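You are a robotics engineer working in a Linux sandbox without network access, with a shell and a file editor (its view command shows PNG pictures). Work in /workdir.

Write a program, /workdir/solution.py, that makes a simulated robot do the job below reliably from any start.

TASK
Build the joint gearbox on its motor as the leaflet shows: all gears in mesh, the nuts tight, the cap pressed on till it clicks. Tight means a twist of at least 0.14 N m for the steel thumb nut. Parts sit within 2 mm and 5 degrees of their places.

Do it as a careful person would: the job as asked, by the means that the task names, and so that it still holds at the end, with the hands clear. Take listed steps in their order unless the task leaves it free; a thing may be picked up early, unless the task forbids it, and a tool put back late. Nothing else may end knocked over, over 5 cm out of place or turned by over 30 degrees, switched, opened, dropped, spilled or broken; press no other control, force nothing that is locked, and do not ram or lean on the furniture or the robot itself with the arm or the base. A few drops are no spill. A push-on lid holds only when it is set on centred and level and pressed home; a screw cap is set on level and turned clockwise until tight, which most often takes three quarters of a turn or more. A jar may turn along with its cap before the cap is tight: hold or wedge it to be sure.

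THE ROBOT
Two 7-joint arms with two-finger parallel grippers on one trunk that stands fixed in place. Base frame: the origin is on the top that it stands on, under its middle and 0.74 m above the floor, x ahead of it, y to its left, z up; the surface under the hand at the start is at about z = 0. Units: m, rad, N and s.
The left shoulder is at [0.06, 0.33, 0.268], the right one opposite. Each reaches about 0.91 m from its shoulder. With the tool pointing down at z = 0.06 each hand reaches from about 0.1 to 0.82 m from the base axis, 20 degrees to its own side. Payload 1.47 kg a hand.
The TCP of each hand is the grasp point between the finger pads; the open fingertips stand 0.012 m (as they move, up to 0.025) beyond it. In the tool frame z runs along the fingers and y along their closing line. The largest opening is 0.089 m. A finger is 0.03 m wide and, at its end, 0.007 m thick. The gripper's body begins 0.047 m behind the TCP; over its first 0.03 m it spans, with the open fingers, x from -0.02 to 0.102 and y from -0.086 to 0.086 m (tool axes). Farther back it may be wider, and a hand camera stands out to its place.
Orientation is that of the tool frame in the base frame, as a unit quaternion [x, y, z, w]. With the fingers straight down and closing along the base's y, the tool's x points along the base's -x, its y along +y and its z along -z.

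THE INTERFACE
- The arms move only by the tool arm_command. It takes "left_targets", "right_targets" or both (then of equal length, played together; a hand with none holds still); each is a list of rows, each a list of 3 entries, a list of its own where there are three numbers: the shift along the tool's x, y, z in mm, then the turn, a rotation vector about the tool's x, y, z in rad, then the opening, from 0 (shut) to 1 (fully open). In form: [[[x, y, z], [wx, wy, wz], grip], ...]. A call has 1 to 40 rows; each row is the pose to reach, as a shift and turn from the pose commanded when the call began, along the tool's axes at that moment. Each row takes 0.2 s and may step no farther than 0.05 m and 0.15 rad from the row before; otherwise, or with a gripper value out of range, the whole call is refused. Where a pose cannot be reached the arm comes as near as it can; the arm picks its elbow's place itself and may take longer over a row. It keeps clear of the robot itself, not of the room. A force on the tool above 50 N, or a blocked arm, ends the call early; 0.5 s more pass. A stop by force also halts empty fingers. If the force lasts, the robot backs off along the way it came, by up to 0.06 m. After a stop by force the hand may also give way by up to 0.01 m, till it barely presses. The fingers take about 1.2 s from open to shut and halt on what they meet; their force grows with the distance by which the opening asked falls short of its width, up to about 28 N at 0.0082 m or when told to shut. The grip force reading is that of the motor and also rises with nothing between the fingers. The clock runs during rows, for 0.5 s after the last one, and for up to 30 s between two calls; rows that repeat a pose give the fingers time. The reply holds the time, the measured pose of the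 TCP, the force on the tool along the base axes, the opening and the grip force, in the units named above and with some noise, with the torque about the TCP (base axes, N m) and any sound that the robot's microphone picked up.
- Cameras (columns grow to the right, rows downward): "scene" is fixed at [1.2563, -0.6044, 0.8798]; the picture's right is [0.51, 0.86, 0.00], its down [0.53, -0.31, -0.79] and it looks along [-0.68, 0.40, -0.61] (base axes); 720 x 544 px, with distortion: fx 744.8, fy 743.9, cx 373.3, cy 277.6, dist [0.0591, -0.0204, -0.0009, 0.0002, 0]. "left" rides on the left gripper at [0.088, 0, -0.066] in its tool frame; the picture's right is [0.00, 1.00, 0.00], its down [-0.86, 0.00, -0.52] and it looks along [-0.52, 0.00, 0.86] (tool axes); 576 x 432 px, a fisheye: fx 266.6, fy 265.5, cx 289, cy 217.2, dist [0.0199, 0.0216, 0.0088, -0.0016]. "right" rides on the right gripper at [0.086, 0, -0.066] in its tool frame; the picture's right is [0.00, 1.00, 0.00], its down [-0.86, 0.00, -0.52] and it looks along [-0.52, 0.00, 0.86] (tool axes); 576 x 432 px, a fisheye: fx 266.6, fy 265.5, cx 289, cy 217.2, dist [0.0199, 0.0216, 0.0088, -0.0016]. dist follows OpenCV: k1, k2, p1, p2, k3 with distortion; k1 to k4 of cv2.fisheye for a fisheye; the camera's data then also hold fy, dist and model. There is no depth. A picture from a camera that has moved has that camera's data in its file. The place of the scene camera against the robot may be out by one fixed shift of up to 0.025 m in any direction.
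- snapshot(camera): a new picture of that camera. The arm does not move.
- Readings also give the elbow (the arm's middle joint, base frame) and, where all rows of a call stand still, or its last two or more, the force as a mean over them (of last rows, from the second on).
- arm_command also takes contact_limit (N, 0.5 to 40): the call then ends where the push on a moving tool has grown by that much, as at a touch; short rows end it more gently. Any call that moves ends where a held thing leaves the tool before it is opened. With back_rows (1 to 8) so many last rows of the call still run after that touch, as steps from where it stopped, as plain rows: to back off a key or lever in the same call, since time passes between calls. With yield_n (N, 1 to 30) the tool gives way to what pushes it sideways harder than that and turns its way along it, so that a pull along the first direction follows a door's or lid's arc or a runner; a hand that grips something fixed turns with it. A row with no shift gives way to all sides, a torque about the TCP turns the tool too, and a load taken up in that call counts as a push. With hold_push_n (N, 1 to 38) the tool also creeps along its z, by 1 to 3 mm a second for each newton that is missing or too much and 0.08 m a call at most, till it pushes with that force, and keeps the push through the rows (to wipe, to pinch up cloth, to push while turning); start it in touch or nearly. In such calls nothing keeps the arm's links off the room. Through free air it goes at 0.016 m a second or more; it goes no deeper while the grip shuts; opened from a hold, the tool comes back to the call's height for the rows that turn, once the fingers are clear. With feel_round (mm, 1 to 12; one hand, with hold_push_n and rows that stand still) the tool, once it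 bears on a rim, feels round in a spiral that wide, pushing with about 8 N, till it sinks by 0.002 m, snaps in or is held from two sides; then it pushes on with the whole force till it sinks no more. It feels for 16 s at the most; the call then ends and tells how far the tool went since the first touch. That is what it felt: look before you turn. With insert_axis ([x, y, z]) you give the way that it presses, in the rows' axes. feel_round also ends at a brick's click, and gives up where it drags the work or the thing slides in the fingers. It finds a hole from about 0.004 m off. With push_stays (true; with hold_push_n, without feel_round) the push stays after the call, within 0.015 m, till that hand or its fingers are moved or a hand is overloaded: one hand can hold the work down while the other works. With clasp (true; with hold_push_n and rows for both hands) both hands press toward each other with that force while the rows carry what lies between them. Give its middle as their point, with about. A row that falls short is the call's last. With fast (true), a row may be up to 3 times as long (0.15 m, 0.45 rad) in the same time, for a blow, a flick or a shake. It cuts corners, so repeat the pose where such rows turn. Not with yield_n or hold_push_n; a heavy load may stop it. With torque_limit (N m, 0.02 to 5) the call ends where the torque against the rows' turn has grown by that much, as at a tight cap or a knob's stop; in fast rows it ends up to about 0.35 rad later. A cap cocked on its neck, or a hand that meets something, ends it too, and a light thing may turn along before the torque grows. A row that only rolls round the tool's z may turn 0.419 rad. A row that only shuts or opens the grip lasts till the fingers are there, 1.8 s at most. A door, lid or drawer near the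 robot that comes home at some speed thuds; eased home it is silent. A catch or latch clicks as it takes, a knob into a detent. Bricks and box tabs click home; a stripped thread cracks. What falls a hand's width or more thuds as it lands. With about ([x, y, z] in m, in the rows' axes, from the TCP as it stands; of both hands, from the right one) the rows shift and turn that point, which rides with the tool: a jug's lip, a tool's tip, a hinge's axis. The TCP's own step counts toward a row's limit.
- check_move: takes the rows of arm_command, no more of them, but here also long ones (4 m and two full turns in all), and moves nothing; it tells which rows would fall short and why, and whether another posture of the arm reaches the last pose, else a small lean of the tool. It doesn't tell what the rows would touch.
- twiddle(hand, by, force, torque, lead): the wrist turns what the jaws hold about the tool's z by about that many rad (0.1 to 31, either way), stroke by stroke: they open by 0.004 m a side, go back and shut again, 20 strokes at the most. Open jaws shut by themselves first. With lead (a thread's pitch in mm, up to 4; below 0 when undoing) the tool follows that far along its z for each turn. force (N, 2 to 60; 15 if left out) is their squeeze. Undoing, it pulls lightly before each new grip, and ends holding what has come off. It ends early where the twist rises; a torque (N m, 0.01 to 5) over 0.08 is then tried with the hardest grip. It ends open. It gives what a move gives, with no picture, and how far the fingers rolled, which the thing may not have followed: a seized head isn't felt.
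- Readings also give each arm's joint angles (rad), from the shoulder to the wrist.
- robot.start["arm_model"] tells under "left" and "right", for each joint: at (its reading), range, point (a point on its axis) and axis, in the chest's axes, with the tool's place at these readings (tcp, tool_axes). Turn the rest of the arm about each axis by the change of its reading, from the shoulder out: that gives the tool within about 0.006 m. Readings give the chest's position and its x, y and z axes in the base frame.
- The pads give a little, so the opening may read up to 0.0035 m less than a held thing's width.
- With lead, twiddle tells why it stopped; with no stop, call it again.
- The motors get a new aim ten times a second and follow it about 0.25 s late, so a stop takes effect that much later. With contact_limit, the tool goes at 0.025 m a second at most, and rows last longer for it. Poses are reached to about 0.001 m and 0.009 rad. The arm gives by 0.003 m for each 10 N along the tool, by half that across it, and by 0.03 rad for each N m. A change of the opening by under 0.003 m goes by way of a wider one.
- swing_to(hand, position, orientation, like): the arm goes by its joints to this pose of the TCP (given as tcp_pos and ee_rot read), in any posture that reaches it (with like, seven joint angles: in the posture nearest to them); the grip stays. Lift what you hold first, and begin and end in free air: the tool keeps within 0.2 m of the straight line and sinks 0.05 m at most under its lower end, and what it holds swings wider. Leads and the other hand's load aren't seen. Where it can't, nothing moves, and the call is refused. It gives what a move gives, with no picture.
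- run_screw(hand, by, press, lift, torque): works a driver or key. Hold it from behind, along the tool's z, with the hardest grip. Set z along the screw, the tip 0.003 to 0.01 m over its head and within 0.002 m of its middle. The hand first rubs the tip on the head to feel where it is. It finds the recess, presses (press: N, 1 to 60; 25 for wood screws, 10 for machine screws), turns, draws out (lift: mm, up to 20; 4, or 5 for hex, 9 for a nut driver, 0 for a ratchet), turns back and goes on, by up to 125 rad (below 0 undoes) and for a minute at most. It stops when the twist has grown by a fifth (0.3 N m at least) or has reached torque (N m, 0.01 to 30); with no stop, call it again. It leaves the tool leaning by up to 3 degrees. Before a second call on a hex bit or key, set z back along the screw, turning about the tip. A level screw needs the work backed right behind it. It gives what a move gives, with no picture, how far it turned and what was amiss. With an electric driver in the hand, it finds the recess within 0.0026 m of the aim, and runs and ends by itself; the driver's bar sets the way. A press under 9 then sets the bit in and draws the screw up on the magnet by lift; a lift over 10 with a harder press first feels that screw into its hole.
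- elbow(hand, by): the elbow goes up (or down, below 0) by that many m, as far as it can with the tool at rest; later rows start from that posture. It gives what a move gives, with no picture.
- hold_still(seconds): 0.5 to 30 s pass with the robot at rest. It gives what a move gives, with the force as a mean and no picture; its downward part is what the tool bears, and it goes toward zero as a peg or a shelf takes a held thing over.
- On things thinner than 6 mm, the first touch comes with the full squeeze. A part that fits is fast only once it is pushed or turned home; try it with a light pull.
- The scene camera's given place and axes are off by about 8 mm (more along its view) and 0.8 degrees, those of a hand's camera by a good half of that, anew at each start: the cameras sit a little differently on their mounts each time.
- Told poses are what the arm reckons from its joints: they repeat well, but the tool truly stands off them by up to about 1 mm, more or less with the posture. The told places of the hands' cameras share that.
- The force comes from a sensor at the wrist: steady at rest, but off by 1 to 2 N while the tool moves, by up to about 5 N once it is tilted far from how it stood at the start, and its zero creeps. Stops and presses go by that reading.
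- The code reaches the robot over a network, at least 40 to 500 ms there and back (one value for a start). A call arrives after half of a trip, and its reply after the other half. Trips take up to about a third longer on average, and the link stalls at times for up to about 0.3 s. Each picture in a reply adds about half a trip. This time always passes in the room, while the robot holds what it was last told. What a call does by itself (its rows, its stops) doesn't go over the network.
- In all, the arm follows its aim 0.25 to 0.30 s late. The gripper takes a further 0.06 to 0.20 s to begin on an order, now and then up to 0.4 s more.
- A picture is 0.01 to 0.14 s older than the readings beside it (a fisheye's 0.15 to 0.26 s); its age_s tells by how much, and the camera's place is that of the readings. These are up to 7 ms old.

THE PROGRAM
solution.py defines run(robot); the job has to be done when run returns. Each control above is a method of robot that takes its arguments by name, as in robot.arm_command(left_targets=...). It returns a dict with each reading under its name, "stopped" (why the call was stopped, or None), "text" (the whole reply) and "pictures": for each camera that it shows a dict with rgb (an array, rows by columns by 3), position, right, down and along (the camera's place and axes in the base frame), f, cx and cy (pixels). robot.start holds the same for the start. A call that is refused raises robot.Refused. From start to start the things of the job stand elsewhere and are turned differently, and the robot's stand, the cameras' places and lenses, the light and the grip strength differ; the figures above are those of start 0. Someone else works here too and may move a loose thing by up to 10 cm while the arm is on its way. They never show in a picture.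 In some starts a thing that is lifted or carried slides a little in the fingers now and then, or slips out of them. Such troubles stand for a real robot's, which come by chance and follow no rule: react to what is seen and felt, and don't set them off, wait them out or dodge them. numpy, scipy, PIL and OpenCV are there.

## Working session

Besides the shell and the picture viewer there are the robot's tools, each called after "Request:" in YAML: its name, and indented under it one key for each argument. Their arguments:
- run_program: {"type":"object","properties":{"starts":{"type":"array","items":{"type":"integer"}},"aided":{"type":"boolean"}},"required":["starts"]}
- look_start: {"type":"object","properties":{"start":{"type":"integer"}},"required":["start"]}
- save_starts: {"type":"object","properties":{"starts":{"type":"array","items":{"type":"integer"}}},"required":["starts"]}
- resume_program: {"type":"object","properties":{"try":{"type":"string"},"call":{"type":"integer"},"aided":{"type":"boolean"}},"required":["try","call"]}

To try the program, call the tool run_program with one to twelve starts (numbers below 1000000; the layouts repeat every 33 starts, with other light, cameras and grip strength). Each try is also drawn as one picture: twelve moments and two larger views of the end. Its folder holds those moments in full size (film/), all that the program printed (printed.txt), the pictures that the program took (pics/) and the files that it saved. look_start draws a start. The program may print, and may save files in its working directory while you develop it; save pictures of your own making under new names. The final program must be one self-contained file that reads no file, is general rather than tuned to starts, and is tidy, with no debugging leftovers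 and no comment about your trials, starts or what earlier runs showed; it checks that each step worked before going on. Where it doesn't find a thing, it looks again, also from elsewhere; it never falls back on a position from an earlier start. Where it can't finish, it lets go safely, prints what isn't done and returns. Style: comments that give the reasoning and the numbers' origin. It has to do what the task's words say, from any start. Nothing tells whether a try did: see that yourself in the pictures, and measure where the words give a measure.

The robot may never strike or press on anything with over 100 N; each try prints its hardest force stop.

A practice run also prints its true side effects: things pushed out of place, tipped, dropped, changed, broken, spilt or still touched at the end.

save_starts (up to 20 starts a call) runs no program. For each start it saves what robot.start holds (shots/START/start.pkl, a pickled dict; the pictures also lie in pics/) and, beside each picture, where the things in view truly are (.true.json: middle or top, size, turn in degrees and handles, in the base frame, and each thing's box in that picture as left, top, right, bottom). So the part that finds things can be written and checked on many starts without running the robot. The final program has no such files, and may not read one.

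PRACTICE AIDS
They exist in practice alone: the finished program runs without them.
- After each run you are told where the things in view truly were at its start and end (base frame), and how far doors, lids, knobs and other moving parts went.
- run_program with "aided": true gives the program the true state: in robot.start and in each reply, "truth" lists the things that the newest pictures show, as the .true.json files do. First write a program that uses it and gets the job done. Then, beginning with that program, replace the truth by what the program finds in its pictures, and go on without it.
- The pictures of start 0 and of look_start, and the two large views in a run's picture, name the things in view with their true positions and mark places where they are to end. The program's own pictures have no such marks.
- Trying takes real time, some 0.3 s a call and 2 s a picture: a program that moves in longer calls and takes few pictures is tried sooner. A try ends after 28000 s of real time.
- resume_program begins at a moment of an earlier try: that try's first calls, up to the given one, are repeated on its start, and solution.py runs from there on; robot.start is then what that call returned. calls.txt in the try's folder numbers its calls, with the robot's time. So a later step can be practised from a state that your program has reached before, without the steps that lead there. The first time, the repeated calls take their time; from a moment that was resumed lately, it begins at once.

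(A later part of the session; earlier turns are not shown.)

Request:
run_program:
  starts: [1001,1002,1003,1004,1005,1006,1007,1008,1009,1010,1011,1012]
  aided: false

```text
start 1001: the program ran to its end; ended at 1458 s after 628 calls; force stops 0; side effects: none; picture: runs/036_start1001/film.png
truly, at the start (base frame, m): ring gear middle [0.199, 0.154, 0.009], turned 48.0 degrees; planet gear middle [0.29, 0.462, 0.012], turned -73.0 degrees; planet gear middle [0.461, 0.439, 0.012], turned 12.0 degrees; planet gear middle [0.28, 0.32, 0.012], turned 2.0 degrees; sun gear middle [0.272, 0.383, 0.012], turned 81.0 degrees; carrier plate middle [0.386, -0.122, 0.017], turned -61.0 degrees; steel thumb nut middle [0.131, -0.139, 0.007], turned 176.0 degrees; steel thumb nut middle [0.525, -0.261, 0.007], turned 157.0 degrees; steel thumb nut middle [0.362, -0.024, 0.007], turned -93.0 degrees; shaft cap middle [0.442, -0.031, 0.011], turned -104.0 degrees; gearbox leaflet middle [0.61, 0.026, 0.133], turned -81.0 degrees; joint motor middle [0.38, 0.12, 0.047], turned -90.0 degrees; round wooden block middle [0.38, -0.125, 0.007], turned -163.0 degrees
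truly, at the end (base frame, m): ring gear middle [0.38, 0.12, 0.061], turned 150.0 degrees; planet gear middle [0.363, 0.091, 0.064], turned 132.0 degrees; planet gear middle [0.363, 0.149, 0.064], turned 106.0 degrees; planet gear middle [0.414, 0.12, 0.064], turned -61.0 degrees; sun gear middle [0.38, 0.119, 0.064], turned -45.0 degrees; carrier plate middle [0.377, 0.126, 0.079], turned 30.0 degrees; steel thumb nut middle [0.363, 0.149, 0.088], turned -142.0 degrees; steel thumb nut middle [0.414, 0.12, 0.088], turned -175.0 degrees; steel thumb nut middle [0.363, 0.091, 0.088], turned -95.0 degrees; shaft cap middle [0.38, 0.12, 0.093], turned -119.0 degrees; joint motor middle [0.38, 0.12, 0.047], turned -90.0 degrees; gearbox leaflet middle [0.61, 0.026, 0.133], turned -81.0 degrees; round wooden block middle [0.38, -0.125, 0.007], turned -163.0 degrees; hurdle post middle [0.4, -0.678, 0.069], turned -90.0 degrees; hurdle post middle [0.4, -0.742, 0.069], turned -90.0 degrees; black lab book middle [0.63, -0.66, 0.007], turned -87.0 degrees
Trying again: the ring gear slipped out of the fingers
Trying again: the planet gear slipped out of the fingers
Trying again: the planet gear slipped out of the fingers
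Trying again: the planet gear slipped out of the fingers
The gearbox is built.

start 1002: the program ran to its end; ended at 1258 s after 424 calls; force stops 0; side effects: none; picture: runs/036_start1002/film.png
truly, at the start (base frame, m): ring gear middle [0.359, 0.117, 0.009], turned 161.0 degrees; planet gear middle [0.166, -0.191, 0.012], turned 6.0 degrees; planet gear middle [0.544, -0.109, 0.012], turned -55.0 degrees; planet gear middle [0.201, 0.094, 0.012], turned 21.0 degrees; sun gear middle [0.262, -0.17, 0.012], turned 89.0 degrees; carrier plate middle [0.751, 0.13, 0.017], turned -20.0 degrees; steel thumb nut middle [0.473, -0.166, 0.007], turned 0.0 degrees; steel thumb nut middle [0.443, -0.098, 0.007], turned -6.0 degrees; steel thumb nut middle [0.687, -0.092, 0.007], turned -76.0 degrees; shaft cap middle [0.648, -0.067, 0.011], turned 103.0 degrees; joint motor middle [0.53, 0.03, 0.047], turned 0.0 degrees; gearbox leaflet middle [0.586, 0.335, 0.133], turned 6.0 degrees; round wooden block middle [0.749, 0.124, 0.007], turned -122.0 degrees
truly, at the end (base frame, m): ring gear middle [0.53, 0.03, 0.061], turned -17.0 degrees; planet gear middle [0.501, 0.013, 0.064], turned 28.0 degrees; planet gear middle [0.56, 0.013, 0.064], turned 4.0 degrees; planet gear middle [0.53, 0.064, 0.064], turned 28.0 degrees; sun gear middle [0.53, 0.03, 0.064], turned 80.0 degrees; carrier plate middle [0.536, 0.026, 0.079], turned -120.0 degrees; steel thumb nut middle [0.559, 0.013, 0.088], turned -7.0 degrees; steel thumb nut middle [0.501, 0.013, 0.088], turned -12.0 degrees; steel thumb nut middle [0.53, 0.064, 0.088], turned -88.0 degrees; shaft cap middle [0.53, 0.03, 0.093], turned 148.0 degrees; joint motor middle [0.53, 0.03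, 0.047], turned 0.0 degrees; round wooden block middle [0.749, 0.124, 0.007], turned -122.0 degrees; gearbox leaflet middle [0.586, 0.335, 0.133], turned 6.0 degrees
The gearbox is built.

start 1003: the program ran to its end; ended at 1223 s after 447 calls; force stops 0; side effects: none; picture: runs/036_start1003/film.png
truly, at the start (base frame, m): ring gear middle [0.501, -0.169, 0.009], turned 129.0 degrees; planet gear middle [0.332, -0.019, 0.012], turned -127.0 degrees; planet gear middle [0.171, 0.196, 0.012], turned -27.0 degrees; planet gear middle [0.272, -0.244, 0.012], turned -98.0 degrees; sun gear middle [0.322, -0.109, 0.012], turned -91.0 degrees; carrier plate middle [0.772, 0.043, 0.017], turned -3.0 degrees; steel thumb nut middle [0.803, -0.19, 0.007], turned -9.0 degrees; steel thumb nut middle [0.651, -0.162, 0.007], turned 113.0 degrees; steel thumb nut middle [0.662, 0.068, 0.007], turned -129.0 degrees; shaft cap middle [0.66, -0.057, 0.011], turned -162.0 degrees; joint motor middle [0.53, 0.03, 0.047], turned 0.0 degrees; gearbox leaflet middle [0.644, 0.277, 0.133], turned 11.0 degrees; round wooden block middle [0.772, 0.036, 0.007], turned -105.0 degrees
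truly, at the end (base frame, m): ring gear middle [0.53, 0.03, 0.061], turned -81.0 degrees; planet gear middle [0.501, 0.013, 0.064], turned -77.0 degrees; planet gear middle [0.53, 0.064, 0.064], turned -126.0 degrees; planet gear middle [0.559, 0.013, 0.064], turned -174.0 degrees; sun gear middle [0.53, 0.03, 0.064], turned -61.0 degrees; carrier plate middle [0.53, 0.037, 0.079], turned 1.0 degrees; steel thumb nut middle [0.501, 0.013, 0.088], turned 132.0 degrees; steel thumb nut middle [0.53, 0.064, 0.088], turned 120.0 degrees; steel thumb nut middle [0.559, 0.013, 0.088], turned -149.0 degrees; shaft cap middle [0.53, 0.03, 0.093], turned -176.0 degrees; joint motor middle [0.53, 0.03, 0.047], turned 0.0 degrees; gearbox leaflet middle [0.644, 0.277, 0.133], turned 11.0 degrees; round wooden block middle [0.772, 0.036, 0.007], turned -105.0 degrees
The gearbox is built.

start 1004: the program ran to its end; ended at 1156 s after 385 calls; force stops 0; side effects: none; picture: runs/036_start1004/film.png
truly, at the start (base frame, m): ring gear middle [0.321, 0.318, 0.009], turned 89.0 degrees; planet gear middle [0.437, 0.307, 0.012], turned 158.0 degrees; planet gear middle [0.296, 0.491, 0.012], turned 32.0 degrees; planet gear middle [0.256, 0.131, 0.012], turned 69.0 degrees; sun gear middle [0.149, 0.161, 0.012], turned 134.0 degrees; carrier plate middle [0.301, -0.037, 0.017], turned -97.0 degrees; steel thumb nut middle [0.417, 0.251, 0.007], turned 159.0 degrees; steel thumb nut middle [0.297, -0.163, 0.007], turned 97.0 degrees; steel thumb nut middle [0.19, 0.097, 0.007], turned -61.0 degrees; shaft cap middle [0.176, -0.158, 0.011], turned -88.0 degrees; joint motor middle [0.38, 0.12, 0.047], turned -90.0 degrees; gearbox leaflet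 middle [0.611, 0.238, 0.133], turned -94.0 degrees; round wooden block middle [0.294, -0.036, 0.007], turned 161.0 degrees
truly, at the end (base frame, m): ring gear middle [0.38, 0.12, 0.061], turned -122.0 degrees; planet gear middle [0.414, 0.12, 0.064], turned 164.0 degrees; planet gear middle [0.363, 0.091, 0.064], turned 20.0 degrees; planet gear middle [0.363, 0.149, 0.064], turned 43.0 degrees; sun gear middle [0.38, 0.12, 0.064], turned 125.0 degrees; carrier plate middle [0.377, 0.126, 0.079], turned 30.0 degrees; steel thumb nut middle [0.363, 0.149, 0.088], turned 118.0 degrees; steel thumb nut middle [0.414, 0.12, 0.088], turned 102.0 degrees; steel thumb nut middle [0.363, 0.091, 0.088], turned -115.0 degrees; shaft cap middle [0.38, 0.12, 0.093], turned -58.0 degrees; joint motor middle [0.38, 0.12, 0.047], turned -90.0 degrees; round wooden block middle [0.294, -0.037, 0.007], turned 161.0 degrees; gearbox leaflet middle [0.611, 0.238, 0.133], turned -94.0 degrees
The gearbox is built.

start 1005: the program ran to its end; ended at 1176 s after 612 calls; force stops 0; side effects: none; picture: runs/036_start1005/film.png
truly, at the start (base frame, m): ring gear middle [0.435, 0.145, 0.009], turned -46.0 degrees; planet gear middle [0.48, 0.416, 0.012], turned 163.0 degrees; planet gear middle [0.179, 0.225, 0.012], turned -7.0 degrees; planet gear middle [0.53, 0.267, 0.012], turned -141.0 degrees; sun gear middle [0.398, 0.443, 0.012], turned 44.0 degrees; carrier plate middle [0.234, -0.158, 0.017], turned -134.0 degrees; steel thumb nut middle [0.127, 0.014, 0.007], turned 110.0 degrees; steel thumb nut middle [0.027, -0.101, 0.007], turned 86.0 degrees; steel thumb nut middle [0.164, -0.248, 0.007], turned 172.0 degrees; shaft cap middle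 [0.228, -0.059, 0.011], turned 79.0 degrees; gearbox leaflet middle [0.571, -0.063, 0.133], turned -151.0 degrees; joint motor middle [0.283, 0.028, 0.047], turned -135.0 degrees; round wooden block middle [0.229, -0.154, 0.007], turned 124.0 degrees
truly, at the end (base frame, m): ring gear middle [0.283, 0.028, 0.061], turned 76.0 degrees; planet gear middle [0.25, 0.02, 0.064], turned 127.0 degrees; planet gear middle [0.12, 0.26, 0.012], turned -19.0 degrees; planet gear middle [0.306, 0.004, 0.064], turned 150.0 degrees; sun gear middle [0.398, 0.443, 0.012], turned 44.0 degrees; carrier plate middle [0.234, -0.158, 0.017], turned -134.0 degrees; steel thumb nut middle [0.127, 0.014, 0.007], turned 110.0 degrees; steel thumb nut middle [0.027, -0.101, 0.007], turned 86.0 degrees; steel thumb nut middle [0.164, -0.248, 0.007], turned 172.0 degrees; shaft cap middle [0.228, -0.059, 0.011], turned 79.0 degrees; joint motor middle [0.283, 0.028, 0.047], turned -135.0 degrees; round wooden block middle [0.229, -0.154, 0.007], turned 124.0 degrees; gearbox leaflet middle [0.577, -0.073, 0.133], turned -149.0 degrees; black lab book middle [-0.092, -0.7, 0.007], turned -132.0 degrees
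Trying again: the planet gear slipped out of the fingers
Trying again: no planet gear could be measured
Stopped, as no planet gear was found that could be taken. Not fitted: planet gear, sun gear, carrier plate, thumb nut, thumb nut, thumb nut, shaft cap.

start 1006: the program ran to its end; ended at 1073 s after 382 calls; force stops 0; side effects: none; picture: runs/036_start1006/film.png
truly, at the start (base frame, m): ring gear middle [0.219, 0.353, 0.009], turned 50.0 degrees; planet gear middle [0.35, 0.23, 0.012], turned 1.0 degrees; planet gear middle [0.235, -0.019, 0.012], turned -14.0 degrees; planet gear middle [0.219, 0.157, 0.012], turned -88.0 degrees; sun gear middle [0.391, 0.388, 0.012], turned -114.0 degrees; carrier plate middle [0.36, -0.036, 0.017], turned -81.0 degrees; steel thumb nut middle [0.505, -0.143, 0.007], turned -108.0 degrees; steel thumb nut middle [0.397, -0.169, 0.007], turned -51.0 degrees; steel thumb nut middle [0.249, -0.158, 0.007], turned -20.0 degrees; shaft cap middle [0.457, -0.216, 0.011], turned -100.0 degrees; round wooden block middle [0.353, -0.037, 0.007], turned 177.0 degrees; joint motor middle [0.38, 0.12, 0.047], turned -90.0 degrees; gearbox leaflet middle [0.67, 0.054, 0.133], turned -95.0 degrees
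truly, at the end (base frame, m): ring gear middle [0.38, 0.12, 0.061], turned 141.0 degrees; planet gear middle [0.363, 0.091, 0.064], turned -180.0 degrees; planet gear middle [0.414, 0.12, 0.064], turned -38.0 degrees; planet gear middle [0.363, 0.149, 0.064], turned 106.0 degrees; sun gear middle [0.38, 0.12, 0.064], turned -163.0 degrees; carrier plate middle [0.376, 0.126, 0.079], turned 31.0 degrees; steel thumb nut middle [0.363, 0.149, 0.088], turned -88.0 degrees; steel thumb nut middle [0.414, 0.12, 0.088], turned -45.0 degrees; steel thumb nut middle [0.363, 0.091, 0.088], turned -9.0 degrees; shaft cap middle [0.38, 0.12, 0.093], turned -100.0 degrees; joint motor middle [0.38, 0.12, 0.047], turned -90.0 degrees; round wooden block middle [0.354, -0.037, 0.007], turned 177.0 degrees; gearbox leaflet middle [0.67, 0.054, 0.133], turned -95.0 degrees
The gearbox is built.

start 1007: the program ran to its end; ended at 1074 s after 393 calls; force stops 0; side effects: none; picture: runs/036_start1007/film.png
truly, at the start (base frame, m): ring gear middle [0.415, 0.397, 0.009], turned -25.0 degrees; planet gear middle [0.377, 0.55, 0.012], turned 93.0 degrees; planet gear middle [0.234, 0.167, 0.012], turned -76.0 degrees; planet gear middle [0.299, 0.054, 0.012], turned -111.0 degrees; sun gear middle [0.451, 0.549, 0.012], turned -49.0 degrees; carrier plate middle [0.423, 0.034, 0.017], turned -92.0 degrees; steel thumb nut middle [0.352, -0.165, 0.007], turned 30.0 degrees; steel thumb nut middle [0.181, 0.292, 0.007], turned 18.0 degrees; steel thumb nut middle [0.122, 0.084, 0.007], turned -131.0 degrees; shaft cap middle [0.566, -0.067, 0.011], turned 5.0 degrees; round wooden block middle [0.416, 0.035, 0.007], turned 166.0 degrees; joint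 motor middle [0.38, 0.22, 0.047], turned -90.0 degrees; gearbox leaflet middle [0.635, 0.294, 0.133], turned -86.0 degrees
truly, at the end (base frame, m): ring gear middle [0.38, 0.219, 0.061], turned -10.0 degrees; planet gear middle [0.414, 0.22, 0.064], turned 90.0 degrees; planet gear middle [0.363, 0.249, 0.064], turned -52.0 degrees; planet gear middle [0.363, 0.19, 0.064], turned -98.0 degrees; sun gear middle [0.38, 0.22, 0.064], turned -115.0 degrees; carrier plate middle [0.376, 0.226, 0.079], turned 31.0 degrees; steel thumb nut middle [0.414, 0.22, 0.088], turned 65.0 degrees; steel thumb nut middle [0.363, 0.191, 0.088], turned -3.0 degrees; steel thumb nut middle [0.363, 0.249, 0.088], turned -93.0 degrees; shaft cap middle [0.38, 0.22, 0.093], turned 51.0 degrees; joint motor middle [0.38, 0.22, 0.047], turned -90.0 degrees; gearbox leaflet middle [0.635, 0.294, 0.133], turned -86.0 degrees; round wooden block middle [0.416, 0.035, 0.007], turned 166.0 degrees
The gearbox is built.

start 1008: the program ran to its end; ended at 1725 s after 787 calls; force stops 0; side effects: none; picture: runs/036_start1008/film.png
truly, at the start (base frame, m): ring gear middle [0.409, 0.285, 0.009], turned -173.0 degrees; planet gear middle [0.413, -0.014, 0.012], turned 77.0 degrees; planet gear middle [0.57, 0.233, 0.012], turned 164.0 degrees; planet gear middle [0.509, 0.14, 0.012], turned -140.0 degrees; sun gear middle [0.336, 0.149, 0.012], turned 28.0 degrees; carrier plate middle [0.155, -0.062, 0.017], turned -116.0 degrees; steel thumb nut middle [0.069, -0.195, 0.007], turned 52.0 degrees; steel thumb nut middle [0.095, 0.047, 0.007], turned -50.0 degrees; steel thumb nut middle [0.193, -0.25, 0.007], turned 77.0 degrees; shaft cap middle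 [0.16, 0.156, 0.011], turned -119.0 degrees; gearbox leaflet middle [0.523, -0.151, 0.133], turned -126.0 degrees; joint motor middle [0.283, 0.028, 0.047], turned -135.0 degrees; round wooden block middle [0.149, -0.059, 0.007], turned 142.0 degrees
truly, at the end (base frame, m): ring gear middle [0.283, 0.029, 0.061], turned -96.0 degrees; planet gear middle [0.25, 0.019, 0.064], turned -21.0 degrees; planet gear middle [0.291, 0.061, 0.064], turned -119.0 degrees; planet gear middle [0.306, 0.005, 0.064], turned 171.0 degrees; sun gear middle [0.283, 0.028, 0.064], turned -14.0 degrees; carrier plate middle [0.287, 0.024, 0.079], turned -135.0 degrees; steel thumb nut middle [0.307, 0.005, 0.088], turned 120.0 degrees; steel thumb nut middle [0.25, 0.02, 0.088], turned -63.0 degrees; steel thumb nut middle [0.291, 0.061, 0.088], turned -179.0 degrees; shaft cap middle [0.283, 0.028, 0.093], turned -119.0 degrees; joint motor middle [0.283, 0.028, 0.047], turned -135.0 degrees; round wooden block middle [0.149, -0.059, 0.007], turned 142.0 degrees; gearbox leaflet middle [0.523, -0.151, 0.133], turned -126.0 degrees
Trying again: the planet gear slipped out of the fingers
Trying again: the sun gear slipped out of the fingers
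Trying again: the thumb nut slipped out of the fingers
Trying again: what the fingers closed on was not as wide as a thumb nut
Trying again: the thumb nut slipped out of the fingers
Trying again: the thumb nut slipped out of the fingers
The gearbox is built.

start 1009: the program ran to its end; ended at 1064 s after 399 calls; force stops 0; side effects: none; picture: runs/036_start1009/film.png
truly, at the start (base frame, m): ring gear middle [0.582, -0.078, 0.009], turned -63.0 degrees; planet gear middle [0.397, 0.205, 0.012], turned -125.0 degrees; planet gear middle [0.713, 0.114, 0.012], turned -104.0 degrees; planet gear middle [0.392, 0.128, 0.012], turned -127.0 degrees; sun gear middle [0.757, -0.03, 0.012], turned -129.0 degrees; carrier plate middle [0.178, 0.005, 0.017], turned 177.0 degrees; steel thumb nut middle [0.253, 0.151, 0.007], turned 37.0 degrees; steel thumb nut middle [0.223, -0.15, 0.007], turned -28.0 degrees; steel thumb nut middle [0.204, 0.105, 0.007], turned -57.0 degrees; shaft cap middle [0.126, -0.072, 0.011], turned -154.0 degrees; joint motor middle [0.37, -0.03, 0.047], turned -180.0 degrees; gearbox leaflet middle [0.375, -0.344, 0.133], turned 175.0 degrees; round wooden block middle [0.179, 0.012, 0.007], turned 75.0 degrees
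truly, at the end (base frame, m): ring gear middle [0.37, -0.03, 0.061], turned 90.0 degrees; planet gear middle [0.37, -0.064, 0.064], turned -139.0 degrees; planet gear middle [0.34, -0.013, 0.064], turned 101.0 degrees; planet gear middle [0.399, -0.013, 0.064], turned -91.0 degrees; sun gear middle [0.37, -0.03, 0.064], turned 150.0 degrees; carrier plate middle [0.369, -0.037, 0.079], turned -180.0 degrees; steel thumb nut middle [0.399, -0.013, 0.088], turned 4.0 degrees; steel thumb nut middle [0.37, -0.064, 0.088], turned -36.0 degrees; steel thumb nut middle [0.34, -0.013, 0.088], turned -93.0 degrees; shaft cap middle [0.37, -0.03, 0.093], turned -94.0 degrees; joint motor middle [0.37, -0.03, 0.047], turned -180.0 degrees; round wooden block middle [0.179, 0.012, 0.007], turned 75.0 degrees; gearbox leaflet middle [0.375, -0.344, 0.133], turned 175.0 degrees
The gearbox is built.

start 1010: the program ran to its end; ended at 1481 s after 607 calls; force stops 0; side effects: none; picture: runs/036_start1010/film.png
truly, at the start (base frame, m): ring gear middle [0.279, 0.014, 0.009], turned -70.0 degrees; planet gear middle [0.118, 0.096, 0.012], turned -153.0 degrees; planet gear middle [0.311, -0.318, 0.012], turned -128.0 degrees; planet gear middle [0.099, -0.034, 0.012], turned -115.0 degrees; sun gear middle [0.229, -0.214, 0.012], turned 179.0 degrees; carrier plate middle [0.526, -0.245, 0.017], turned -33.0 degrees; steel thumb nut middle [0.272, -0.175, 0.007], turned -93.0 degrees; steel thumb nut middle [0.548, -0.346, 0.007], turned 8.0 degrees; steel thumb nut middle [0.369, -0.349, 0.007], turned 82.0 degrees; shaft cap middle [0.486, -0.384, 0.011], turned 9.0 degrees; joint motor middle [0.396, -0.141, 0.047], turned -45.0 degrees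; gearbox leaflet middle [0.562, 0.015, 0.133], turned -47.0 degrees; round wooden block middle [0.522, -0.251, 0.007], turned -135.0 degrees
truly, at the end (base frame, m): ring gear middle [0.395, -0.141, 0.061], turned -146.0 degrees; planet gear middle [0.419, -0.117, 0.064], turned 136.0 degrees; planet gear middle [0.404, -0.174, 0.064], turned -58.0 degrees; planet gear middle [0.363, -0.133, 0.064], turned -105.0 degrees; sun gear middle [0.395, -0.141, 0.064], turned -67.0 degrees; carrier plate middle [0.4, -0.137, 0.079], turned -44.0 degrees; steel thumb nut middle [0.363, -0.133, 0.088], turned -104.0 degrees; steel thumb nut middle [0.419, -0.118, 0.088], turned -43.0 degrees; steel thumb nut middle [0.404, -0.174, 0.088], turned 90.0 degrees; shaft cap middle [0.396, -0.141, 0.093], turned 24.0 degrees; joint motor middle [0.396, -0.141, 0.047], turned -45.0 degrees; gearbox leaflet middle [0.562, 0.015, 0.133], turned -47.0 degrees; round wooden block middle [0.522, -0.251, 0.007], turned -135.0 degrees
Trying again: the ring gear slipped out of the fingers
Trying again: the planet gear slipped out of the fingers
Trying again: the thumb nut slipped out of the fingers
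The gearbox is built.

start 1011: the program ran to its end; ended at 1060 s after 400 calls; force stops 0; side effects: none; picture: runs/036_start1011/film.png
truly, at the start (base frame, m): ring gear middle [0.666, 0.201, 0.009], turned -32.0 degrees; planet gear middle [0.57, -0.017, 0.012], turned -47.0 degrees; planet gear middle [0.792, 0.107, 0.012], turned -178.0 degrees; planet gear middle [0.394, -0.17, 0.012], turned 68.0 degrees; sun gear middle [0.642, -0.002, 0.012], turned 160.0 degrees; carrier plate middle [0.142, -0.128, 0.017], turned -161.0 degrees; steel thumb nut middle [0.439, 0.094, 0.007], turned -157.0 degrees; steel thumb nut middle [0.149, -0.03, 0.007], turned -137.0 degrees; steel thumb nut middle [0.502, 0.005, 0.007], turned -40.0 degrees; shaft cap middle [0.394, 0.13, 0.011], turned 47.0 degrees; gearbox leaflet middle [0.423, -0.333, 0.133], turned -176.0 degrees; joint motor middle [0.37, -0.03, 0.047], turned 180.0 degrees; round wooden block middle [0.14, -0.121, 0.007], turned 97.0 degrees
truly, at the end (base frame, m): ring gear middle [0.37, -0.03, 0.061], turned 115.0 degrees; planet gear middle [0.399, -0.013, 0.064], turned 100.0 degrees; planet gear middle [0.341, -0.013, 0.064], turned 5.0 degrees; planet gear middle [0.37, -0.063, 0.064], turned 53.0 degrees; sun gear middle [0.37, -0.03, 0.064], turned -179.0 degrees; carrier plate middle [0.376, -0.026, 0.079], turned -60.0 degrees; steel thumb nut middle [0.341, -0.013, 0.088], turned 150.0 degrees; steel thumb nut middle [0.37, -0.063, 0.088], turned -146.0 degrees; steel thumb nut middle [0.399, -0.013, 0.088], turned -77.0 degrees; shaft cap middle [0.37, -0.03, 0.093], turned 2.0 degrees; joint motor middle [0.37, -0.03, 0.047], turned 180.0 degrees;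 gearbox leaflet middle [0.423, -0.333, 0.133], turned -176.0 degrees; round wooden block middle [0.14, -0.121, 0.007], turned 97.0 degrees
The gearbox is built.

start 1012: the program ran to its end; ended at 1078 s after 420 calls; force stops 0; side effects: none; picture: runs/036_start1012/film.png
truly, at the start (base frame, m): ring gear middle [0.263, 0.104, 0.009], turned 86.0 degrees; planet gear middle [0.168, -0.063, 0.012], turned -104.0 degrees; planet gear middle [0.339, -0.135, 0.012], turned -157.0 degrees; planet gear middle [0.421, -0.171, 0.012], turned -166.0 degrees; sun gear middle [0.149, 0.105, 0.012], turned -114.0 degrees; carrier plate middle [0.772, -0.035, 0.017], turned 34.0 degrees; steel thumb nut middle [0.758, -0.134, 0.007], turned -102.0 degrees; steel thumb nut middle [0.442, -0.088, 0.007], turned -85.0 degrees; steel thumb nut middle [0.674, -0.169, 0.007], turned -172.0 degrees; shaft cap middle [0.579, -0.154, 0.011], turned 132.0 degrees; gearbox leaflet middle [0.456, 0.339, 0.133], turned -5.0 degrees; joint motor middle [0.53, 0.03, 0.047], turned 0.0 degrees
truly, at the end (base frame, m): ring gear middle [0.53, 0.03, 0.061], turned -5.0 degrees; planet gear middle [0.501, 0.013, 0.064], turned 159.0 degrees; planet gear middle [0.53, 0.064, 0.064], turned 137.0 degrees; planet gear middle [0.559, 0.013, 0.064], turned -103.0 degrees; sun gear middle [0.53, 0.03, 0.064], turned -118.0 degrees; carrier plate middle [0.525, 0.027, 0.079], turned 120.0 degrees; steel thumb nut middle [0.53, 0.064, 0.088], turned -171.0 degrees; steel thumb nut middle [0.501, 0.013, 0.088], turned -108.0 degrees; steel thumb nut middle [0.559, 0.013, 0.088], turned 178.0 degrees; shaft cap middle [0.53, 0.03, 0.093], turned 162.0 degrees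; joint motor middle [0.53, 0.03, 0.047], turned 0.0 degrees; gearbox leaflet middle [0.456, 0.339, 0.133], turned -5.0 degrees; round wooden block middle [0.776, -0.04, 0.007], turned -68.0 degrees
The gearbox is built.
```

```bash
cd /workdir; ls; cmp solution.py dev/final_v1.py && echo same; wc -l solution.py src/*; ls runs | tail -15
```

```text
__pycache__
dev
pics
runs
shots
solution.py
src
start0
same
  2074 solution.py
   226 src/10_head.py
   109 src/20_camera.py
   205 src/30_arm.py
   341 src/40_hand.py
   339 src/50_vision.py
   124 src/55_tumbled.py
   757 src/60_job.py
  4175 total
035_start67
035_start69
035_start83
036_start1001
036_start1002
036_start1003
036_start1004
036_start1005
036_start1006
036_start1007
036_start1008
036_start1009
036_start1010
036_start1011
036_start1012
```

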